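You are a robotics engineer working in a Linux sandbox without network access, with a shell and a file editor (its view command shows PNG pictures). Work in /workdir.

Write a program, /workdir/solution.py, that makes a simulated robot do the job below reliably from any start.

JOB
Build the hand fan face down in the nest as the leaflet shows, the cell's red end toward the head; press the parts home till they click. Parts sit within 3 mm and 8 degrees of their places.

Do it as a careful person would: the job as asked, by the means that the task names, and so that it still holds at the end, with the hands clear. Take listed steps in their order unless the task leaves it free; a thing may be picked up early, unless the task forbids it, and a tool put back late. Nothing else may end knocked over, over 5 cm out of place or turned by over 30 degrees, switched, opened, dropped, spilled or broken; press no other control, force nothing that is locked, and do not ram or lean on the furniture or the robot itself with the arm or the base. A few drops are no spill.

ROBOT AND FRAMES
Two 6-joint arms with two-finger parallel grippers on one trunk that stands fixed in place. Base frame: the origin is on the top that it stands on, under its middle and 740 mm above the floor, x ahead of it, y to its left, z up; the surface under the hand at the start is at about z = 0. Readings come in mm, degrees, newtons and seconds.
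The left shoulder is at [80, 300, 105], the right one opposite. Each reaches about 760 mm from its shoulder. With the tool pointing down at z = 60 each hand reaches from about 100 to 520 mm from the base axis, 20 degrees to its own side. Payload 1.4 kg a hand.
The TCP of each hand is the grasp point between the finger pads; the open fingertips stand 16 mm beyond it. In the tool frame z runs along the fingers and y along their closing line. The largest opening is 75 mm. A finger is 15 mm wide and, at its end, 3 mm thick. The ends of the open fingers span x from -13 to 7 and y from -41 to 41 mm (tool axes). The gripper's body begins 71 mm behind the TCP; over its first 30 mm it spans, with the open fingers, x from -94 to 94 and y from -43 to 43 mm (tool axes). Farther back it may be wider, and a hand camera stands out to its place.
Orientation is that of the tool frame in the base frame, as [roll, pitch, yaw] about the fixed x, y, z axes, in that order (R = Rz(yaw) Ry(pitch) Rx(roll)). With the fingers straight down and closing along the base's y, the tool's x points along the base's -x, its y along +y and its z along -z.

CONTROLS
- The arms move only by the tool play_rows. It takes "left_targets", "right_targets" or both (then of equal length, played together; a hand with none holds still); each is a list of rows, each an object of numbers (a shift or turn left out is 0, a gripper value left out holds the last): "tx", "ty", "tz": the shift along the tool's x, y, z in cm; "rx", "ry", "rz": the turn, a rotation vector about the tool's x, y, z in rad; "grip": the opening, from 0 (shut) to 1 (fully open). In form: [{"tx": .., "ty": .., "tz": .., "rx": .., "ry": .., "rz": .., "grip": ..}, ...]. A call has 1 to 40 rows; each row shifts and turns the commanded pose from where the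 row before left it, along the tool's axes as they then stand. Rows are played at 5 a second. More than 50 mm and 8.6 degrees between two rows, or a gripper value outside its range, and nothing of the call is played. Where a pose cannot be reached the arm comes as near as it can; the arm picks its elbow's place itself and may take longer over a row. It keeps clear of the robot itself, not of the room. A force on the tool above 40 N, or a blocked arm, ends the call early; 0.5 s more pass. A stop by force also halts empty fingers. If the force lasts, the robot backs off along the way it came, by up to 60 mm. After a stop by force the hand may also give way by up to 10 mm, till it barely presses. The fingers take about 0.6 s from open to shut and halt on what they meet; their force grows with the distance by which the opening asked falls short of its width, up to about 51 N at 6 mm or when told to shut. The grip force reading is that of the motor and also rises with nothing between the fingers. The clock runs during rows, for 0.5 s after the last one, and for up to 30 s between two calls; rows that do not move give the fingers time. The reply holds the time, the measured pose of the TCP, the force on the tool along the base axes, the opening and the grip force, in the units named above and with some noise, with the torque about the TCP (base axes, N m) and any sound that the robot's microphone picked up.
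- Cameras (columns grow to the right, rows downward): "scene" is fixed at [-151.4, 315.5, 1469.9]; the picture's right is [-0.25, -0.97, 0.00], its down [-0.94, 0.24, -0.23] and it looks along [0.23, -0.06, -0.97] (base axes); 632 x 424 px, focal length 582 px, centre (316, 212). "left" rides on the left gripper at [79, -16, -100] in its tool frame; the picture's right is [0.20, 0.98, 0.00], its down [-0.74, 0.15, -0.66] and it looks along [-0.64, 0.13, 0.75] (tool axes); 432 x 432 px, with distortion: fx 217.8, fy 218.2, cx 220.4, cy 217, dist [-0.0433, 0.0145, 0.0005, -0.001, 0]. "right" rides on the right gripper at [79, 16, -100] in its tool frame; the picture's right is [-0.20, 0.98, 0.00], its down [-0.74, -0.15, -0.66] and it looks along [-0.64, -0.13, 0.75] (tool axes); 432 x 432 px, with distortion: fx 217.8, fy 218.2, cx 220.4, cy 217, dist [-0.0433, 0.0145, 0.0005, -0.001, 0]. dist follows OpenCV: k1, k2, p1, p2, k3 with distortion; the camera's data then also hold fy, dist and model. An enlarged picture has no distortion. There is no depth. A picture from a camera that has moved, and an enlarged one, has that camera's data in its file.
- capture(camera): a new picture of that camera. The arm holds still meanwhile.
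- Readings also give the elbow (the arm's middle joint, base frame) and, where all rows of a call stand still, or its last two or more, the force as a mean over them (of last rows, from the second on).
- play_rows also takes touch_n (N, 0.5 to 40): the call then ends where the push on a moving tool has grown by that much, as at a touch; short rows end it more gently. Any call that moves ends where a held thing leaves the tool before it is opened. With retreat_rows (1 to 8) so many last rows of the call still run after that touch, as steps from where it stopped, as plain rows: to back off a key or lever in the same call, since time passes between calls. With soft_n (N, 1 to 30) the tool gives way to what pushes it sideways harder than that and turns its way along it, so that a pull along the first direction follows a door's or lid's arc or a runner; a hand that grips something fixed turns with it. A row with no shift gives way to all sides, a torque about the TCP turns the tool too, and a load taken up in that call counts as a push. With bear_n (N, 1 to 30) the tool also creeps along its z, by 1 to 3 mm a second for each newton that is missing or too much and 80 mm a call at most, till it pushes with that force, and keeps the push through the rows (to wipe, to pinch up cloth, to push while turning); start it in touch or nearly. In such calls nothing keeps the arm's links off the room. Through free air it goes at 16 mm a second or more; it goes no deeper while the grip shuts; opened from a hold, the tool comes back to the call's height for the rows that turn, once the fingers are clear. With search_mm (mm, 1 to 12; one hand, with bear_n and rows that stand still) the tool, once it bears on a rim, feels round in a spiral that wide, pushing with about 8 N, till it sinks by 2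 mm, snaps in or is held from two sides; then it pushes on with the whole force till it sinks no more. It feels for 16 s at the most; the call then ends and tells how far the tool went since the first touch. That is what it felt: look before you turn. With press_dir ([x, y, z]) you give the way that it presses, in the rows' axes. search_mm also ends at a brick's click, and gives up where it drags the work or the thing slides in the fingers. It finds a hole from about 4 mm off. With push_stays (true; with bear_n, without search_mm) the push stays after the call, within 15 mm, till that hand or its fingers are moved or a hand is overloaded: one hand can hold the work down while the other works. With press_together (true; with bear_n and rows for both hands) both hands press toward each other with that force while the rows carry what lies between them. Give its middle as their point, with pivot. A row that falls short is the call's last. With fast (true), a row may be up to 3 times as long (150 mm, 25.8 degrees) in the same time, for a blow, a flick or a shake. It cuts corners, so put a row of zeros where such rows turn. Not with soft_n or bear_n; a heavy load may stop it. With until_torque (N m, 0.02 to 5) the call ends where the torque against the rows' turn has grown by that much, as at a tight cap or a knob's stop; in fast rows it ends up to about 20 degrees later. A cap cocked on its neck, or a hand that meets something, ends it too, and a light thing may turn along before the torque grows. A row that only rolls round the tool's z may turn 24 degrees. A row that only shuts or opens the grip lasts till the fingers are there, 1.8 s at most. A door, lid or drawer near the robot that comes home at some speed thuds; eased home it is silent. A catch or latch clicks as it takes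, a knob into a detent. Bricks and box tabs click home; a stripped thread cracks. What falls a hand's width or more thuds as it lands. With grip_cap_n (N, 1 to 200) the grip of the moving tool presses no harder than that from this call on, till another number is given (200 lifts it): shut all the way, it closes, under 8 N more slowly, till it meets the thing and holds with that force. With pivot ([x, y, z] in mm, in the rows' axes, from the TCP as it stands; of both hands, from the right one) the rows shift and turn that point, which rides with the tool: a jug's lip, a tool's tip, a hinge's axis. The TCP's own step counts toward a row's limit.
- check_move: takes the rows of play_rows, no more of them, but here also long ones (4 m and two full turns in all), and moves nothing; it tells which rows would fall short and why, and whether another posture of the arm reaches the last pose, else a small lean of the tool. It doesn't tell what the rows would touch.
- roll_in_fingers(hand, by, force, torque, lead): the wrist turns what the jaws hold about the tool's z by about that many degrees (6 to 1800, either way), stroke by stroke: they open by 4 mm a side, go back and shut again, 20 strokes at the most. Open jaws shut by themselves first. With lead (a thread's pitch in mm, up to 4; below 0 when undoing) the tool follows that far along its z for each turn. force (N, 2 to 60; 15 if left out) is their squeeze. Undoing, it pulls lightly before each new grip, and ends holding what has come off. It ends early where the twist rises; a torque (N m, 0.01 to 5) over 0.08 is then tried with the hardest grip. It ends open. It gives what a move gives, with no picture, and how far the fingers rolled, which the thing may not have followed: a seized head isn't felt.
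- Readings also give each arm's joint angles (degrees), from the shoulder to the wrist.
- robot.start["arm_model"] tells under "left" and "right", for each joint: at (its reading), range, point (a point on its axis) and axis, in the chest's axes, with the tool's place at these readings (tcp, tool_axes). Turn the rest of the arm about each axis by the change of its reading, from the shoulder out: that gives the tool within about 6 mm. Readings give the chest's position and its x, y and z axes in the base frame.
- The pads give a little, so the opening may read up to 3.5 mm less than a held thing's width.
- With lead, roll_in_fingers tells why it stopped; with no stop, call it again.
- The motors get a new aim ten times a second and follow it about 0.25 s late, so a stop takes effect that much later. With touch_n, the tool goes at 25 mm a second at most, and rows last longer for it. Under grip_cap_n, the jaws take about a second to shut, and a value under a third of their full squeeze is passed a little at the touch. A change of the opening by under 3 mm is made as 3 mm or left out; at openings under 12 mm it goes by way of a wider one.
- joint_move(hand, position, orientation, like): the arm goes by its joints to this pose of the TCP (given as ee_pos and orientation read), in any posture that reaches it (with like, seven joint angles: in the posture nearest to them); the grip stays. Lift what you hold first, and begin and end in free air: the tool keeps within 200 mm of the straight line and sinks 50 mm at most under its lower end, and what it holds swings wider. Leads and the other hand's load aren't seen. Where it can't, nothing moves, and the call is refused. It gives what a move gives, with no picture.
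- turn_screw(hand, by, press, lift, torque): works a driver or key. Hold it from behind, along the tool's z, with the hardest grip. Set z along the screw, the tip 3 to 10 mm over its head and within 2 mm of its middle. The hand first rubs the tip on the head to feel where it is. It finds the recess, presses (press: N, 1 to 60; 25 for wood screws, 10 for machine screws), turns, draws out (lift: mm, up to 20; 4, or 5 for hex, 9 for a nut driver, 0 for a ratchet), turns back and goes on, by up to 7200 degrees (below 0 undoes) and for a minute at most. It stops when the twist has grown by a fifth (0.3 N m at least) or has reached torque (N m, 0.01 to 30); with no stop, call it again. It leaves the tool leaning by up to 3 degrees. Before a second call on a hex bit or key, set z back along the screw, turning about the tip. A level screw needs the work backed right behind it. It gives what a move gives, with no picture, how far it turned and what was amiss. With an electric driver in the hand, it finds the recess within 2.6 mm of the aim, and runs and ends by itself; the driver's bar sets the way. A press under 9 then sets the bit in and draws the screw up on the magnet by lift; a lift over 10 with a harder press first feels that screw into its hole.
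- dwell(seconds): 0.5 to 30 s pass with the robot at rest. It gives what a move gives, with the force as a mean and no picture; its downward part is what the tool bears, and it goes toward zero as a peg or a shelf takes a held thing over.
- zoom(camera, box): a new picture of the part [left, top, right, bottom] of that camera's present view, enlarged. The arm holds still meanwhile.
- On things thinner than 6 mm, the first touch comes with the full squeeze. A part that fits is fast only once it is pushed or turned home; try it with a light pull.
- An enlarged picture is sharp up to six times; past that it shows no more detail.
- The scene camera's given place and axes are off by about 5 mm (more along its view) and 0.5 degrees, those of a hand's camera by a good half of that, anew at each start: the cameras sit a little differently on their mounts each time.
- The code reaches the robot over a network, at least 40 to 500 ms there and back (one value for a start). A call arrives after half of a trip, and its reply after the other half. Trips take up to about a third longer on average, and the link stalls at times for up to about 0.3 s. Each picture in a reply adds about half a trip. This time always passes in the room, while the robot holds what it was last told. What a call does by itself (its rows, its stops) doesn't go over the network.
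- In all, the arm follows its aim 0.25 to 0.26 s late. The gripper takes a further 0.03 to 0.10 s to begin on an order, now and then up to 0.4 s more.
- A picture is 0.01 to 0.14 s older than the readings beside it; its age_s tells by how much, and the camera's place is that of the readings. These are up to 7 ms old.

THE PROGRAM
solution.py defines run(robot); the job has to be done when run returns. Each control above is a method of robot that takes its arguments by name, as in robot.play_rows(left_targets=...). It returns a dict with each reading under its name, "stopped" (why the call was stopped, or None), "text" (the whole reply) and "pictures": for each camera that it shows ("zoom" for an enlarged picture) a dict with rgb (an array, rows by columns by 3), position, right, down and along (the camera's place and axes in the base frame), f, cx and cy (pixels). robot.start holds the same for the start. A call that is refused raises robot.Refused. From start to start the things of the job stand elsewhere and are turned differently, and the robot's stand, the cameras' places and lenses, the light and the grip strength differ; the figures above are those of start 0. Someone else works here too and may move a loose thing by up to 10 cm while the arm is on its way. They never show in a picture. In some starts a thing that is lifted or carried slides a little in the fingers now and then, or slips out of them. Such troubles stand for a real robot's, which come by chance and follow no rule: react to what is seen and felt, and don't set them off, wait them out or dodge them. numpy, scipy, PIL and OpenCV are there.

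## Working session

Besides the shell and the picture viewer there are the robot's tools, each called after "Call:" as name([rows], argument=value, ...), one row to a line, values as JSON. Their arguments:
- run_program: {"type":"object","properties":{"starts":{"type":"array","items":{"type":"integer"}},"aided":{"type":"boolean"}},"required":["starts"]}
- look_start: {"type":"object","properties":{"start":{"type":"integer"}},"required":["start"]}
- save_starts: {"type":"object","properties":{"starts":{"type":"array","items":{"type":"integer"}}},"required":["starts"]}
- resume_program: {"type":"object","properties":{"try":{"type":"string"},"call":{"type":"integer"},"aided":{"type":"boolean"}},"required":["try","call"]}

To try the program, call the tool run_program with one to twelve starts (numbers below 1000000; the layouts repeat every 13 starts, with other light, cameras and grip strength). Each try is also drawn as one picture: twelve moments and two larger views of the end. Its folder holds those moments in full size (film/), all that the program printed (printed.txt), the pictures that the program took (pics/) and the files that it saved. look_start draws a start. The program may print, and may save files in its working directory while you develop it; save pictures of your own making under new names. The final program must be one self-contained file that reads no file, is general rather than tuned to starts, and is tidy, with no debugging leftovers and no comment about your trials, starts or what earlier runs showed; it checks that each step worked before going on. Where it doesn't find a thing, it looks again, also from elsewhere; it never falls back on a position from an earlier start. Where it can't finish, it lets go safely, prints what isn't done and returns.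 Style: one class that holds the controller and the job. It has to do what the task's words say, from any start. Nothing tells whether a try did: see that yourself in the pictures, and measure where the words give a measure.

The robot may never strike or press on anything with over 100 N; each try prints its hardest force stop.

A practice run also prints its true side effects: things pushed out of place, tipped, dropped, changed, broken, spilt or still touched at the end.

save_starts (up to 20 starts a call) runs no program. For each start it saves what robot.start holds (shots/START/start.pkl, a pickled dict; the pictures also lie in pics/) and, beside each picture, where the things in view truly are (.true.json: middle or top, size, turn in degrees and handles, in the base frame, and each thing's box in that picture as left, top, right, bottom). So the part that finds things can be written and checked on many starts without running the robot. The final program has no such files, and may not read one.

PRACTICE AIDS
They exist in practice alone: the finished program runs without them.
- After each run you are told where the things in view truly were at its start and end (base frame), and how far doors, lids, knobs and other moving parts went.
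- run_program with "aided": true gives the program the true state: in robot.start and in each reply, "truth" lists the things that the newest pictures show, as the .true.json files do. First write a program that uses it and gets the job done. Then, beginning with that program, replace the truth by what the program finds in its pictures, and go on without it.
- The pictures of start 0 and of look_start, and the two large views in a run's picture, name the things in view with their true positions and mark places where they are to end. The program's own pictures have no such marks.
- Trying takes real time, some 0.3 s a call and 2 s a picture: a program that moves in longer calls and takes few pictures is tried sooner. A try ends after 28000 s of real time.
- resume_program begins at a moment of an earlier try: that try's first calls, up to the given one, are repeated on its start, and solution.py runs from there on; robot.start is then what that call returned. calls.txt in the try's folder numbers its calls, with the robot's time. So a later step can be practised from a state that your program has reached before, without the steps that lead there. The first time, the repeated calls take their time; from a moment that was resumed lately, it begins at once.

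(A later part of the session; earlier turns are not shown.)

```bash
cd /workdir; cat src/h_move.py
```

```text
    # ------------------------------------------------------------ taking and setting down

    def sight(self, arm, part, T):
        """The pose of a loose part in a close look, if it still lies about at T."""
        view = self.look(arm, apply(T, part.middle), part.radius + 14)
        self.keep(view, "sight " + part.name) #D
        poses = [pose(T[:3, 3] + [0, 0, h], rot("z", a) @ T[:3, :3]) for a in (-4, 0, 4) for h in (-2, 1, 4)]
        tilt = 0.5 if part.fell is None else 3
        screens = self.fixed() * (part.fell is None)
        seen = self.locate(view, part, poses, 12, (4, 4, 2, tilt, tilt, 4), screens)
        if seen.met < 0.38:
            print("  sight failed", seen.met) #D
            return None
        expected = pose([*seen.T[:2, 3], T[2, 3]], rot("z", heading(seen.T @ inv(T))) @ T[:3, :3])
        free = seen.T[2, 3] - T[2, 3] #D
        seen = fit([(view, part.shape)], seen.T, (4, 4, 1.2, tilt, tilt, 4), 0.4, screens, expected)
        print("  sight", offset(T, seen.T) * [1, 1, 1, 57, 57, 57], seen.met, "r", np.linalg.norm(seen.T[:2, 3] - arm.base), "free z", free) #D
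        return seen.T

    def regard(self, load, view, sigma):
        """Updates the pose of the held part from a picture, allowing for its having slid between the pads."""
        shape, hand = load.part.shape, self.hand(load.arm)
        expected, cell = hand @ load.pose, max(0.5, 1.3 * shape.gleam)
        mirroring = [(gripper(load.arm.width, 1 + 2 * shape.gleam), hand)] * (shape.gleam > 0)
        guesses = [expected] + search(view, shape, [expected], 2 * sigma[0] + 0.5, cell, mirroring, keep=2)
        seen = held = best_fit(view, shape, guesses, spread_of(sigma, hand), 0.6, mirroring, expected, bloom=0.1)
        slid = held #D
        if held.met < 0.65:
            slides = [hand @ pose([0, 0, TIP - 3 + z]) @ spin("y", a) @ pose([0, 0, 3 - TIP]) @ load.pose
                      for z in np.arange(-3, min(8, self.depth_of(load, np.eye(4))), 1.5) for a in range(-42, 43, 6)]
            slid = best_fit(view, shape, search(view, shape, slides, 0.6, cell, mirroring),
                            spread_of((0.6, 0.2, 1, 1, 4, 1.5), hand), 0.8, mirroring, bloom=0.1)
            seen = likelier(held, slid, 0.15)
        before = load.pose #D
        load.unseen = 0 if seen.met > 0.2 else load.unseen + 1
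        if seen.met > 0.33:
            load.pose = inv(hand) @ seen.T
        print("  in hand", offset(before, load.pose) * [1, 1, 1, 57, 57, 57], held.met, held.gain, slid.met, slid.gain, "SLID" if seen is not held else "") #D

    def look_at_load(self, load, more):
        return self.look(load.arm, apply(self.hand(load.arm) @ load.pose, load.part.middle), load.part.radius + more)

    def depth_of(self, way, T):
        """How far the fingertips reach below the top of the part at T."""
        return apply(T, way.part.shape.V)[:, 2].max() - apply(T @ way.grasp.pose, [0, 0, TIP])[2] + way.grasp.lean / 9

    def pick(self, way):
        """Goes to a loose part, takes a close look and takes it."""
        arm, part = way.arm, way.part
        self.failed.append(way.start @ way.grasp.pose)
        self.grip(arm, way.grasp.opening)
        self.travel(arm, raised(way.start @ way.grasp.pose, self.depth_of(way, way.start) + 18))
        seen = self.sight(arm, part, way.start)
        if seen is None:
            self.forget(part, way.start[:3, 3])
            raise RuntimeError("the %s is no longer where it was" % part.name)
        self.take(way, seen, 22)
        self.failed.pop()

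    def take(self, way, T, lift):
        """Lowers the open fingers round the part at T, grips it and lifts it."""
        arm, part, grasp = way.arm, way.part, way.grasp
        goal = T @ grasp.pose
        above = raised(goal, self.depth_of(way, T) + 3)
        self.slide(arm, above)
        self.settle(arm, above, within=(2, 0.7, 0.7, 1.5), tries=3)
        self.slide(arm, raised(goal, 1), 6)
        self.settle(arm, goal, within=(0.35, 0.6, 0.6, 2), tries=5)
        before = self.hand(arm)
        there = np.linalg.norm(offset(goal, before)[:3]) < 3
        if there:
            self.grip(arm, 0, grasp.squeeze)
        print("  grip", arm.width, grasp.width, "off", offset(goal, before)[:3], offset(goal, self.hand(arm))[:3]) #D
        if not (there and -5 < arm.width - grasp.width < 2):
            self.let_go(arm, grasp.opening, above[2, 3] - goal[2, 3] + 15)
            self.forget(part, T[:3, 3])
            raise RuntimeError("the fingers missed the " + part.name)
        way.pose, way.width, way.unseen = pose([0, 0, -0.4]) @ inv(before) @ T, arm.width, 0
        way.pose[1, 3] = inv(grasp.pose)[1, 3]
        arm.load, way.start, part.fell, part.let_in = way, T, None, None
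        self.places.pop(part.name, None)
        self.remap()
        self.slide(arm, raised(self.hand(arm), lift), 8)
        view = self.look_at_load(way, 8)
        self.keep(view, "held " + part.name) #D
        self.regard(way, view, (1.5, 0.3, 0.5, 1, 2, 2))

    def nudge(self, part):
        """Pushes a part out of a tight spot with the shut fingertips, which come and go along their length."""
        arm, start, corner, shift = self.plan_nudge(part)
        print("plan nudge", arm.side, "nudge", 1, start[:3].round(2).tolist(), shift) #D
        T = self.places[part.name]
        self.failed.append(start)
        self.grip(arm, 0)
        back = pose([0, 0, (apply(T, part.shape.V)[:, 2].max() - apply(start, corner)[2] + 17) / start[2, 2]])
        near = start @ pose([0, 0, -4])
        self.travel(arm, start @ back)
        self.forget(part, apply(T, part.middle) + 0.8 * shift)
        self.slide(arm, near, 6)
        self.settle(arm, near, corner, within=(0.7, 1.5, 1.5, 4), tries=3)
        self.slide(arm, start, 3)
        self.slide(arm, pose(shift) @ start, 4)
        self.slide(arm, pose(0.9 * shift) @ start @ back, 8)
        self.remap()

    def let_go(self, arm, width, rise):
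        arm.load = None
        self.grip(arm, width)
        self.slide(arm, raised(self.hand(arm), rise), 8)

    def lay_aside(self, load):
        """Chooses a spot on the mat for a part that was meant for its seat."""
        puts, rest = self.puts(load.part), load.part.rests[0]
        self.remap()
        if not self.choose_spot(load.part, load, rest, rest, puts):
            raise RuntimeError("there is no room to set the %s down" % load.part.name)
        self.failed.append(self.nest @ load.seat @ load.grasp.pose)
        load.seat = None

    def set_down(self, load):
        arm, part = load.arm, load.part
        self.travel(arm, raised(load.low @ inv(load.pose), 18))
        self.regard(load, self.look_at_load(load, 8), (0.15, 0.1, 0.15, 0.3, 0.5, 0.5))
        goal = load.low @ inv(load.pose)
        self.slide(arm, raised(goal, 1.5), 5)
        sag = arm.sag
        self.follow(arm, [self.dipped(arm, self.joints(arm), self.hand(arm)[2, 3] - goal[2, 3] + 0.8)])
        self.relax(arm, arm.sag - sag)
        self.places[part.name] = load.rest
        self.let_go(arm, load.grasp.opening + 4, 30)
        self.remap()

    # ------------------------------------------------------------ fitting parts in

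    def seat_in(self, view, part, seat, screens):
        """Poses of the nest and of a seat in it as this picture shows them, whatever is left of the arm's errors."""
        middle = pose(apply(inv(self.nest), ground(view, view.size / 2, 30)))
        shape = joined([(self.assembly, inv(middle))])
        expected = self.nest @ middle
        guesses = [expected] + search(view, shape, [raised(expected, h) for h in (-2, 0, 2)], 5, 0.7, screens, keep=2)
        seen = best_fit(view, shape, guesses, [1.5, 1.5, 1, 0.25, 0.25, 0.4], 1, screens, expected, 2500)
        print("  nest", offset(expected, seen.T) * [1, 1, 1, 57, 57, 57], seen.met) #D
        nest_pose = work = seen.T @ inv(middle)
        if part.host != "nest":
            parts = joined([(self.things[name].shape, inv(middle) @ T)
                            for name, T in self.built.items() if name != "nest"])
            before = seen.T #D
            seen = fit([(view, parts)], seen.T, [0.5, 0.5, 0.2, 0.1, 0.1, 0.7], 0.7, screens, count=2000)
            print("  work", offset(before, seen.T) * [1, 1, 1, 57, 57, 57], seen.met) #D
            work = seen.T @ inv(middle)
        return nest_pose, work @ seat

    def aim(self, load, aside):
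        """Pose of the seat, shifted a little along the hand's axes, as one picture shows it with the held part."""
        arm, part = load.arm, load.part
        view = self.look_at_load(load, 28)
        self.keep(view, "hover " + part.name) #D
        self.regard(load, view, (0.15, 0.1, 0.15, 0.3, 0.5, 0.5))
        nest, seat = self.seat_in(view, part, load.seat, [(part.shape, self.hand(arm) @ load.pose)])
        self.drawn(view, [(self.assembly, nest), (part.shape, self.hand(arm) @ load.pose)], "hover " + part.name) #D
        return pose([*self.hand(arm)[:2, :2] @ aside, 0]) @ seat

    def lower_in(self, load, seat, aside):
        """One try at lowering the held part into its seat; gives the height above the seat that it came to.

        It passes each entry by the shoulder alone, since every joint that starts to move adds a sideways error."""
        arm, part = load.arm, load.part

        def above(height):
            return pose(self.nest[:3, :3] @ [0, shift, height]) @ seat @ inv(load.pose)

        def before(entry):
            return tool_pose(arm.build, self.dipped(arm, joint_angles(arm.build, above(entry - 0.5)), -2.5))

        def gap():
            return (inv(seat) @ self.hand(arm) @ load.pose)[2, 3]
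        where = lambda: (inv(pose(seat[:3, 3], self.nest[:3, :3])) @ self.hand(arm) @ load.pose)[:3, 3] #D

        end = max(part.short, part.catch - 0.5)
        for entry, shift in part.entries.items():
            free = entry == max(part.entries)
            if free or gap() > entry + 6:
                self.slide(arm, before(entry), 5)
                seat = self.aim(load, aside)
            self.settle(arm, before(entry), load.pose[:3, 3], tries=8 if free else 5)
            if free:
                sag = arm.sag
            first = where() #D
            self.follow(arm, [self.dipped(arm, self.joints(arm), gap() - max(entry - 2.5, end))])
            print("  start", first, "dipped", where()) #D
        height = np.inf
        while end + 1.2 < gap() < height - 0.6:
            height = gap()
            self.settle(arm, above(max(end, height - 3)), load.pose[:3, 3], tries=2)
            print("  slid", where()) #D
        print("  lowered", where(), arm.force) #D
        self.second_opinion(load, seat, seat) #D
        height = gap()
        print("  strain", arm.sag - sag) #D
        self.relax(arm, arm.sag - sag)
        print("  relaxed", where(), arm.force) #D
        return height

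    def insert(self, load):
        """Brings the held part into its seat, as deep as it goes lightly; tells whether it went in."""
        arm, part = load.arm, load.part
        hover = max(part.entries) + 9
        self.travel(arm, raised(self.nest @ load.seat, hover) @ inv(load.pose))
        self.checkpoint("over " + part.name) #D
        for n, aside in enumerate([(0, 0), (0, 0), (1.1, 0), (-1.1, 0), (0, 0.8), (0, -0.8)]):
            seat = self.aim(load, aside)
            if load.unseen > 1:
                break
            height = self.lower_in(load, seat, aside)
            cocked = arm.width > load.width + 1.2
            print("  widths", load.width, arm.width, "COCKED" * cocked) #D
            if height < part.release + 0.2 * n and not cocked or self.clicks > self.clicks_due():
                self.let_go(arm, load.grasp.width + 6, self.depth_of(load, np.eye(4)) + 10)
                return True
            self.slide(arm, raised(self.hand(arm), hover - height), 5)
        return False

    def clicks_due(self):
        return sum(part.catch > 0 for part in self.parts if part.name in self.built)

    def inspect(self, arm, part, seat):
        """Poses, as the arm sees them now, of a seat and of the part that should be in it (None if not seen)."""
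        view = self.look(arm, apply(self.nest @ seat, part.middle), part.radius + 25)
        nest, seat = self.seat_in(view, part, seat, [(part.shape, self.nest @ seat)])
        screens, cell = [(self.assembly, nest)], max(0.5, 1.3 * part.shape.gleam)
        usual = seat @ part.waits
        flat = best_fit(view, part.shape, [raised(usual, height) for height in (0, 2, 4)], spread_of(part.play, seat),
                        1, screens, usual, bloom=0.1)
        roll, pitch = np.minimum(16, 1000 / np.ptp(part.shape.V, axis=0)[:2])
        tilts = [(0, 0)] + [tilt for share in (-1, -0.5, 0.5, 1) for tilt in ((share * pitch, 0), (0, share * roll))]
        poses = [raised(seat, height) @ spin("xy", tilt) for height in (3, 7) for tilt in tilts]
        askew = best_fit(view, part.shape, search(view, part.shape, poses, 8, cell, screens),
                         [3, 3, 3, 8, 8, 6], 1, screens, bloom=0.1)
        seen = likelier(flat, askew, 0.11)
        T = seen.T if seen.T[2, 3] > seat[2, 3] else at_height(view, part, seen.T, seat[2, 3])
        self.keep(view, "placed " + part.name, seat=seat, nest=nest) #D
        self.drawn(view, [(self.assembly, nest), (part.shape, seen.T)], "placed " + part.name) #D
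        print("  placed", offset(np.eye(4), inv(seat) @ seen.T) * [1, 1, 1, 57, 57, 57], flat.met, flat.gain, askew.met, askew.gain, "ASKEW" if seen is askew else "") #D
        return seat, T if seen.met > 0.27 else None

    def poise(self, arm, part, seat, presses):
        """Brings the fingertips over a part, ready to press it; gives their pose in the seat's frame."""
        self.remap(without=("nest",))
        _, T, hold = max(((*self.best_turn(arm, part, self.nest @ seat, hold, hold.width), hold) for hold in presses),
                         key=lambda o: o[0] - np.linalg.norm(offset(self.hand(arm), o[1] @ o[2].pose)[3:]) / 20)
        self.remap(also=[(part.shape, raised(self.nest @ seat, 4))])
        self.travel(arm, raised(T @ hold.pose, 28))
        self.grip(arm, hold.width)
        return inv(self.nest @ seat) @ T @ hold.pose

    def push(self, arm, goal, most):
        """Presses with the fingertips, harder and harder till it clicks or the force is at its most."""
        self.slide(arm, raised(goal, 5), 5)
        self.settle(arm, raised(goal, 5), within=(1, 0.5, 0.5, 2))
        self.slide(arm, goal, 3)
        for force in range(4, most + 1, 5):
            borne = self.bear(arm, goal, (0, 0, TIP), force)
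            if not borne or self.clicks > self.clicks_due():
                break
        print("  push", force, offset(goal, self.hand(arm))[:3], arm.force) #D
        self.relax(arm)
        self.slide(arm, raised(self.hand(arm), 18), 8)

    def steadying(self, helper):
        """Poses that set a shut hand on the rotor's hub, each with the corner that touches, the best first."""
        hub, options = apply(self.nest @ self.built["rotor"], [0, 0, 16.6]), []
        for T, corner in self.pointings(helper, hub, range(0, 61, 10), range(-40, 41, 10)):
            ease = self.comfort(helper, raised(T, 8), 0)
            if ease:
                room = self.room_beside(helper, arm_points(helper.build, joint_angles(helper.build, T), T, 0))
                options.append((ease * min(room, 35) * -T[2, 2], T, corner))
        return [option[1:] for option in sorted(options, key=lambda o: -o[0])]

    def hold_down(self, helper):
        """Sets the fingertips on the head of the fan, if they can get there, and leaves them pressing lightly."""
        self.grip(helper, 0)
        for T, corner in self.steadying(helper)[:3]:
            if self.reach(helper, raised(T, 25)):
                self.slide(helper, raised(T, 5), 5)
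                self.settle(helper, raised(T, 5), corner, within=(1, 1, 1, 3), tries=3)
                self.slide(helper, T, 3)
                self.bear(helper, T, corner, 6)
                print("  steady", offset(T, self.hand(helper))[:3], helper.force, helper.q) #D
                return True
        return False

    def push_steadied(self, arm, goal, most):
        """Pushes while the other hand holds the head down, since the work would tip about the saddle."""
        helper = self.other(arm)
        arm.bulk = cKDTree(np.vstack([arm_points(arm.build, joint_angles(arm.build, T), T, arm.width)
                                      for T in (self.hand(arm), goal)]))
        try:
            held = self.hold_down(helper)
            self.push(arm, goal, most)
            if held:
                self.relax(helper)
                self.slide(helper, raised(self.hand(helper), 20), 8)
                helper.parked = self.follow(helper, helper.way_back)
        finally:
            arm.bulk = None

    def centre(self, way, seat):
        """Pinches from all sides, just above the guides, to nudge a part that has stayed on them into the seat."""
        arm, part = way.arm, way.part
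        level = raised(seat, max(part.entries) + 0.8 - apply(way.grasp.pose, [0, 0, TIP])[2])
        poses = [level @ S @ way.grasp.pose for S in part.turns]
        for pair in (poses[::2], poses[1::2]):
            T = max(pair, key=lambda T: room_in_joints(arm, joint_angles(arm.build, T)))
            self.grip(arm, way.grasp.width + 12)
            self.travel(arm, raised(T, 22))
            self.slide(arm, raised(T, 1), 6)
            self.settle(arm, T, within=(0.4, 0.4, 0.4, 2))
            self.grip(arm, way.grasp.width + 0.6, 8)
            self.let_go(arm, way.grasp.width + 6, 22)

    def drive_home(self, way):
        """Checks the part in its seat and presses it till it clicks; gives its pose in the nest, if it is home.

        A part that will not go home is taken out again."""
        arm, part = way.arm, way.part
        for n in range(part.pushes + 1):
            press = self.poise(arm, part, way.seat, part.presses[n % len(part.presses)])
            seat, T = self.inspect(arm, part, way.seat)
            clicked = self.clicks > self.clicks_due()
            if T is None:
                break
            miss = offset(np.eye(4), inv(seat) @ T)
            aside, height = np.linalg.norm(miss[:2]), miss[2]
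            tilt = np.degrees(np.linalg.norm(miss[3:5] - rotvec(part.waits)[:2]))
            turned_off = abs(np.degrees(miss[5])) > part.twist and part.period > 15
            down = aside < 1.8 and height < 1.8 and tilt < 5 and not turned_off
            if clicked or down and not part.catch:
                return way.seat @ spin("z", np.degrees(miss[5]))
            if part.short and aside < 5 and n < 2:
                print("centre") #D
                self.centre(way, seat)
            elif aside > part.slop or tilt > (4 if n else 8) or turned_off or n == part.pushes:
                self.grip(arm, way.grasp.width + 6)
                self.take(way, T, max(part.entries) + 10)
                return None
            else:
                push = self.push_steadied if part.overhangs else self.push
                push(arm, seat @ pose(miss[:3]) @ press, (29 if n else 24) if part.catch else 9)
            if self.clicks > self.clicks_due():
                return way.seat @ spin("z", np.degrees(miss[5]))
        self.forget(part, apply(seat, part.middle), seat)
        raise RuntimeError("the %s is not in its seat" % part.name)

    def advance(self, part):
        """Takes the part a stage further: to a better spot on the mat, or home."""
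        way = next((arm.load for arm in self.arms if arm.load), part.let_in)
        if way is None:
            if part.name not in self.places:
                self.seek(part)
            way = self.plan(part)
            if way is None:
                self.nudge(part)
                return
            print("plan", part.name, way.arm.side, "direct" if way.seat is not None else "relay", round(way.ease, 2), way.grasp.lean) #D
            if way.start is not None:
                self.pick(way)
        if way.arm.load and way.seat is not None and not self.insert(way):
            self.lay_aside(way)
        if way.seat is None:
            self.set_down(way)
            return
        part.let_in = way
        home = self.drive_home(way)
        if home is not None:
            self.built[part.name] = home
            self.assembly = joined([(self.assembly, np.eye(4)), (part.shape, home)])
            self.clicks, self.failed = self.clicks_due(), []
        self.remap()

    def build_in(self, part):
        trouble = "the %s does not go home" % part.name
        part.searches = 0
        for _ in range(8):
            try:
                self.advance(part)
            except (RuntimeError, self.robot.Refused) as error:
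                trouble = error
                print("TROUBLE", error) #D
                self.checkpoint("trouble") #D
                self.remap()
            if part.name in self.built:
                self.checkpoint("built " + part.name) #D
                return
        raise RuntimeError(trouble)

    # ------------------------------------------------------------ the whole job

    def withdraw(self, arm):
        """Sets down what the hand still holds and takes the hand out of the way."""
        if arm.load:
            if arm.load.seat is not None:
                self.lay_aside(arm.load)
            self.set_down(arm.load)
        if not arm.parked:
            self.park(arm)

    def run(self):
        try:
            self.get_ready()
            self.checkpoint("ready") #D
            self.survey()
            self.checkpoint("surveyed") #D
            for part in self.parts:
                self.build_in(part)
        except (RuntimeError, self.robot.Refused) as error:
            print("Stopped: %s." % error)
        for arm in self.arms:
            try:
                self.withdraw(arm)
            except (RuntimeError, self.robot.Refused) as error:
                print("The %s hand is not clear: %s." % (arm.side, error))
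        left = [part.name for part in self.parts if part.name not in self.built]
        print("Not built in: %s." % ", ".join(left) if left else "The fan is built.")
```

```bash
cd /workdir; awk '/^plan back shell/{f=1} f' runs/076_start73/log.txt | grep -v -E "nest \[|work \[" | head -60 | cut -c1-220; echo; ls runs/076_start73; head -5 runs/076_start73/calls.txt; cat src/c_models.py | tail -90
```

```text
plan back shell left direct 0.73 0
  sight [ 0.41 -1.14 -0.49 -0.07 -0.08 -0.18] 0.63 r 332.54 free z -0.52
      settle [ 0.51 -0.39 -0.66] [ 0.   -0.16 -0.    0.  ]
      settle [-0.44 -0.08 -0.67] [0. 0. 0. 0.]
      settle [1.2  0.43 0.05] [-0.   -0.   -0.36 -0.  ]
      settle [ 0.06 -0.96  0.25] [-0.   -0.15  0.19  0.  ]
      settle [-0.99  1.82  0.13] [-0.    0.46 -0.    0.  ]
      settle [ 1.46 -1.51  0.44] [-0.07 -0.44  0.    0.  ]
      settle [-0.05  0.77 -0.16] [ 0.  0. -0.  0.]
  grip 30.8 33.8 off [ 0.02 -0.76  0.16] [ 0.51 -1.05  0.36]
  in hand [-1.01  0.22  0.1   0.44  0.12  0.56] 0.48 318.77 0.52 371.35 
== checkpoint 714 over back shell t 1279 cpu 89
  in hand [-0.03 -0.03 -0.   -0.05  0.08 -0.66] 0.55 416.55 0.53 426.89 
  in hand [-0.01 -0.01 -0.   -0.03  0.03 -0.  ] 0.54 396.68 0.54 403.04 
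      settle [-0.99 -1.97 -1.99] [ 0.38 -0.    0.7   0.  ]
      settle [-0.3   0.22 -1.45] [ 0.29  0.   -0.   -0.  ]
      settle [-0.39  0.09 -0.42] [ 0.    0.07  0.   -0.  ]
      settle [-0.19 -0.11 -0.52] [ 0.  0.  0. -0.]
  start [ 0.16  0.66 17.71] dipped [ 0.3  -0.62  9.99]
      settle [ 1.18 -0.02 -2.31] [ 0.49 -0.34 -0.15 -0.  ]
      settle [ 0.62 -0.53  0.26] [-0.   -0.17  0.   -0.  ]
      settle [0.16 0.02 0.21] [-0. -0. -0. -0.]
  start [0.34 0.4  7.47] dipped [-0.11 -0.43  2.15]
  lowered [-0.11 -0.43  2.15] [-0.9  0.6 -0.2]
  visual gap [-0.1   0.33  2.31] encoder [-0.5   0.34  2.13] yaw -0.2 0.52
  strain [ 0.05 -0.02  0.02 -0.03 -0.18  0.03]
  relaxed [-0.21 -0.43  2.15] [-0.5 -0.2  0. ]
  widths 30.8 33.4 COCKED
  in hand [-0.01 -0.01  0.   -0.01 -0.   -0.01] 0.55 413.76 0.55 414.49 
  in hand [-0.02 -0.   -0.01 -0.02  0.03 -0.01] 0.56 420.8 0.56 430.76 
      settle [ 2.53 -0.27 -0.46] [ 0.15 -0.56 -0.28  0.  ]
      settle [ 0.62  0.56 -0.56] [ 0.13 -0.09 -0.24  0.  ]
      settle [ 0.19  0.04 -0.58] [ 0.12 -0.   -0.    0.  ]
      settle [0.66 0.2  1.62] [-0.32 -0.   -0.16  0.  ]
      settle [-0.34 -0.48 -0.81] [ 0.16 -0.    0.19  0.  ]
      settle [0.43 0.24 0.16] [-0.   -0.   -0.13  0.  ]
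      settle [ 0.09 -1.07  0.04] [-0.   -0.12  0.29  0.  ]
      settle [-0.86  0.65  0.19] [-0.    0.25 -0.    0.  ]
  start [ 0.37  0.79 17.05] dipped [ 0.48  0.03 11.95]
  in hand [ 0.03  0.    0.01  0.03 -0.45 -0.04] 0.53 380.81 0.56 421.34 
      settle [ 0.86 -0.25 -0.01] [ 0.  -0.2 -0.   0. ]
      settle [-0.69  0.59  1.28] [-0.28  0.26 -0.    0.  ]
      settle [0.28 0.13 0.04] [-0. -0. -0.  0.]
  start [0.44 0.28 7.64] dipped [-0.36 -1.06  0.54]
  lowered [-0.36 -1.06  0.54] [0.2 0.4 0.1]
  visual gap [-1.19  0.22  0.66] encoder [-1.18  0.46  0.41] yaw -0.0 0.54
  strain [ 0.27  0.17  0.27 -0.21  0.13  0.11]
  relaxed [-0.36 -1.39  0.61] [-0.9  0.  -0.6]
  widths 30.8 33.4 COCKED
  in hand [ 0.01 -0.   -0.    0.01 -0.14  0.02] 0.52 366.15 0.55 403.62 
  in hand [-0.   -0.01 -0.   -0.   -0.07  0.  ] 0.52 371.28 0.57 429.6 
      settle [ 0.28 -0.33 -0.73] [ 0.15 -0.12  0.   -0.  ]
      settle [-0.25 -0.13 -0.45] [ 0.  0.  0. -0.]
  start [ 0.14  0.72 17.63] dipped [-0.12 -0.99 10.2 ]
      settle [ 1.55 -0.43 -2.52] [ 0.54 -0.46 -0.   -0.  ]
      settle [ 1.12 -0.    0.97] [-0.18 -0.18 -0.16 -0.  ]
      settle [ 0.46 -0.62  0.02] [-0.   -0.16  0.11 -0.  ]
      settle [0.66 0.13 0.22] [-0.   -0.11 -0.13 -0.  ]
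      settle [ 0.01 -0.46  0.2 ] [-0.   -0.    0.13 -0.  ]
  start [1.03 0.45 7.59] dipped [ 0.31 -0.15  2.6 ]

calls.txt
cp_0073_ready.pk
cp_0154_surveyed.pk
cp_0171_over_front_housing.pk
cp_0198_built_front_housing.pk
cp_0212_over_cooler_tile.pk
cp_0233_built_cooler_tile.pk
cp_0272_over_heat_sink.pk
cp_0300_built_heat_sink.pk
cp_0338_over_motor.pk
cp_0369_built_motor.pk
cp_0383_over_rotor.pk
cp_0415_built_rotor.pk
cp_0428_over_frame.pk
cp_0462_built_frame.pk
cp_0475_over_driver_board.pk
cp_0509_built_driver_board.pk
cp_0547_over_cell.pk
cp_0580_built_cell.pk
cp_0618_over_cell_clamp.pk
cp_0648_built_cell_clamp.pk
cp_0661_over_wire_loop.pk
cp_0698_built_wire_loop.pk
cp_0714_over_back_shell.pk
cp_0865_over_back_shell.pk
cp_1027_over_back_shell.pk
cp_1191_over_back_shell.pk
film
film.png
log.txt
my
ov
pics
printed.txt
solution.py
1 2.2 s play_rows
2 4.4 s play_rows
3 7.6 s play_rows
4 10.8 s play_rows
5 11.1 s zoom
    """Grasps with the middle of the fingertips at a point of the part as it rests; at heading 0 they close along y."""
    return [SimpleNamespace(pose=inv(rest) @ pose(tip) @ spin("z", a) @ DOWN @ spin("y", lean) @ pose([0, 0, -TIP]),
                            width=width, opening=min(width + slack, 74), lean=abs(lean), squeeze=squeeze)
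            for a in headings for lean in leans]


def leaning(grasp, lean):
    """The grasp with the hand leaning further about its closing line, and a little higher for it."""
    T = pose([0, 0, 3.5 * abs(np.sin(np.radians(lean)))]) @ grasp.pose @ pose([0, 0, TIP]) @ spin("y", lean)
    return SimpleNamespace(**{**vars(grasp), "pose": T @ pose([0, 0, -TIP]), "lean": abs(lean)})


def narrowed(grasp):
    """The grasp for a tight spot."""
    return SimpleNamespace(**{**vars(grasp), "opening": grasp.width + 4})


def new_part(name, shape, period=360, catch=0, **more):
    """A thing that looks the same after each period of turn about its z.

    host, seat: the nest or the earlier part that takes it, and its place there. twist: how far it may sit turned.
    entries: heights above the seat at which it meets its guides, each with the shift toward the head that clears it.
    catch: height at which it waits to be clicked home. overhangs: whether that push is beyond the saddle.
    waits, play: its pose over the seat when let go, and how much that varies. slop: how far aside a push still helps.
    short: height at which the fingers have to let go. release: height under which they may.
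    grasps: holds to fit it with. handles: more holds to move it with. presses: where fingertips push it home.
    pushes: how often that is tried before it is taken out and set in anew.
    rests: how it can lie. raisers, shifters: holds to stand it up from its side, and to move it as it lies.
    tint: a colour test and points that pass it. near, fell: where it was lost, and the pose that it fell from.
    let_in: the way by which it came into its seat."""
    low, high = shape.V.min(0), shape.V.max(0)
    usual = dict(catch=catch, release=max(catch, 1.5) + 1, short=0, overhangs=False, twist=7, handles=[], pushes=3,
                 waits=np.eye(4), play=(0.4, 0.4, 3, 2, 2, 2), slop=2.5, rests=[np.eye(4)], tint=None, near=None,
                 fell=None, let_in=None)
    return SimpleNamespace(name=name, shape=shape, period=period, turns=[spin("z", a) for a in range(0, 360, period)],
                           middle=(low + high) / 2, radius=np.linalg.norm(shape.V - (low + high) / 2, axis=1).max(),
                           **{**usual, **more})


def new_parts():
    along, across, any_way = (0, 180), (90, 270), range(0, 360, 30)
    square, round_ = 90, 15
    side, slants = pose([0, 0, 7.6]) @ spin("x", 90), (0, 15, -15, 28, -28, 35, -35)
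    return [
        new_part("front housing", housing(), host="nest", seat=(0, 0, 8.8), entries={7.7: 0}, twist=1.2,
                 grasps=holds((0, 0, 12), 59, (60, 75, 90, 105, 120, 240, 255, 270, 285, 300), (0, 15, -15), 14),
                 handles=holds((0, 0, 5), 59, (0, 30, 150, 180, 210, 330), slack=14),
                 presses=[holds((0, 0, 26), 55.5, (70, 90, 110, 250, 270, 290))]),
        new_part("cooler tile", tile(), square, host="front housing", seat=(0, 0, 6.25), entries={5.7: 0}, short=4.2,
                 release=7.3, tint=(pale, *grid([-3, 3], [-3, 3], [3.85])),
                 grasps=holds((0, 0, 1.3), 20), presses=[holds((0, 0, 4), 0)]),
        new_part("heat sink", heat_sink(), square, host="front housing", seat=(0, 0, 10.25), entries={2: 0}, catch=0.7,
                 grasps=holds((0, 0, 3.5), 20), presses=[holds((0, 0, 9), 15, (0, 30, 60))]),
        new_part("motor", motor(), round_, host="heat sink", seat=(0, 0, 3), entries={6: 0}, catch=2,
                 grasps=holds((0, 0, 7.5), 15), presses=[holds((0, 0, 13), 6)], rests=[np.eye(4), side],
                 raisers=holds((0, -6, 5.6), 15, [90], [-31], rest=side)
                 + holds((0, -6, 5.6), 15, [270], [31], rest=side),
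                 shifters=[hold for y in (-6, -10, -3) for hold in holds((0, y, 5.6), 15, across, slants, rest=side)]
                 + holds((0, -10.5, 4.5), 21, along, slants, squeeze=20, rest=side)),
        new_part("rotor", rotor(), 72, host="motor", seat=(0, 0, 14), entries={6.3: 0}, catch=2,
                 grasps=holds((0, 0, 13.3), 18, (0, 18, 36, 54)), presses=[holds((0, 0, 16.6), 0, (0, 36))]),
        new_part("frame", frame(), host="nest", seat=(0, 0, 23), entries={10: 0, 4.5: 0}, catch=1,
                 grasps=holds((0, -55, 6), 34, across, (0, 15, -15)),
                 handles=holds((0, -85, 6), 34, across) + holds((0, -30, 6), 34, across),
                 presses=[holds((0, 0, 17), 47, (60, 90, 120, 240, 270, 300))]),
        new_part("driver board", board(), host="frame", seat=(0, -40.8, 8.6), entries={6.5: 0, 3: -0.8}, catch=1.1,
                 release=2.2,
                 tint=(red, *grid([-10.3], [-2, 0, 2], [4.45])), presses=[holds((0, 0, 9.2), 0, any_way)],
                 grasps=holds((0, 0, 5.3), 11.6, across, slack=7) + holds((0, 0, 4), 11.6, along, slack=7)),
        new_part("cell", cell(), host="frame", seat=(0, -86.7, 2), entries={13: 0.6, 10.3: -0.5}, catch=5,
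                 tint=(red, *grid([-4, 0, 4], [26.5], [18])),
                 grasps=holds((0, 0, 7), 18, across), presses=[holds((0, 0, 18.4), 0, any_way)],
                 handles=holds((0, -22, 4), 18, across) + holds((0, 21, 4), 18, across) + holds((0, 0, 5), 65, along)),
        new_part("cell clamp", clamp(), 180, host="frame", seat=(0, -85.3, 9.84), entries={3: 0.9}, catch=1,
                 grasps=holds((0, 0, 5), 25, [90]), handles=holds((0, 0, 6), 14.2),
                 presses=[holds((0, 0, 11.4), 0, any_way)]),
        new_part("wire loop", wire_loop(), host="frame", seat=(0, -141.2, 8.5), entries={3.3: -1.3}, catch=2.2, pushes=2,
                 overhangs=True, waits=pose([0, 0, 1.2]) @ spin("x", 4.5), play=(1, 1.5, 0.3, 1.5, 0.5, 2), slop=1.3,
                 grasps=holds((0, -1, -0.5), 28.6, across, (0, 15, -15)) + holds((0, -1, 0.3), 28.6, across),
                 presses=[holds((0, 10.5, 4.3), 22.5, across)]),
        new_part("back shell", shell(), host="frame", seat=(0, 0, 13), entries={14.5: 0, 5: 0}, catch=2.4,
                 rests=[pose([0, 0, 14.7]) @ spin("x", 6.3)],
                 grasps=holds((0, -66, 2), 33.8, [90], (0, -15), squeeze=12)
                 + holds((0, -48, 2), 33.8, [270], (0, 15, -15), squeeze=12),
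                 handles=holds((0, -85, 2), 33.8, across, squeeze=12),
                 presses=[holds((0, 0, 31), 55.5, any_way), holds((0, -85, 11.65), 15, any_way)]),
        new_part("grille", grille(), round_, host="back shell", seat=(0, 0, 24.3), entries={7: 0},
                 grasps=holds((0, 0, 6.5), 14), presses=[holds((0, 0, 13), 0)]),
        new_part("trim ring", trim_ring(), round_, host="back shell", seat=(0, 0, 27.4), entries={4: 0}, catch=1.5,
                 grasps=holds((0, 0, 5), 59, slack=14, squeeze=20), presses=[holds((0, 0, 11), 52)])]
```

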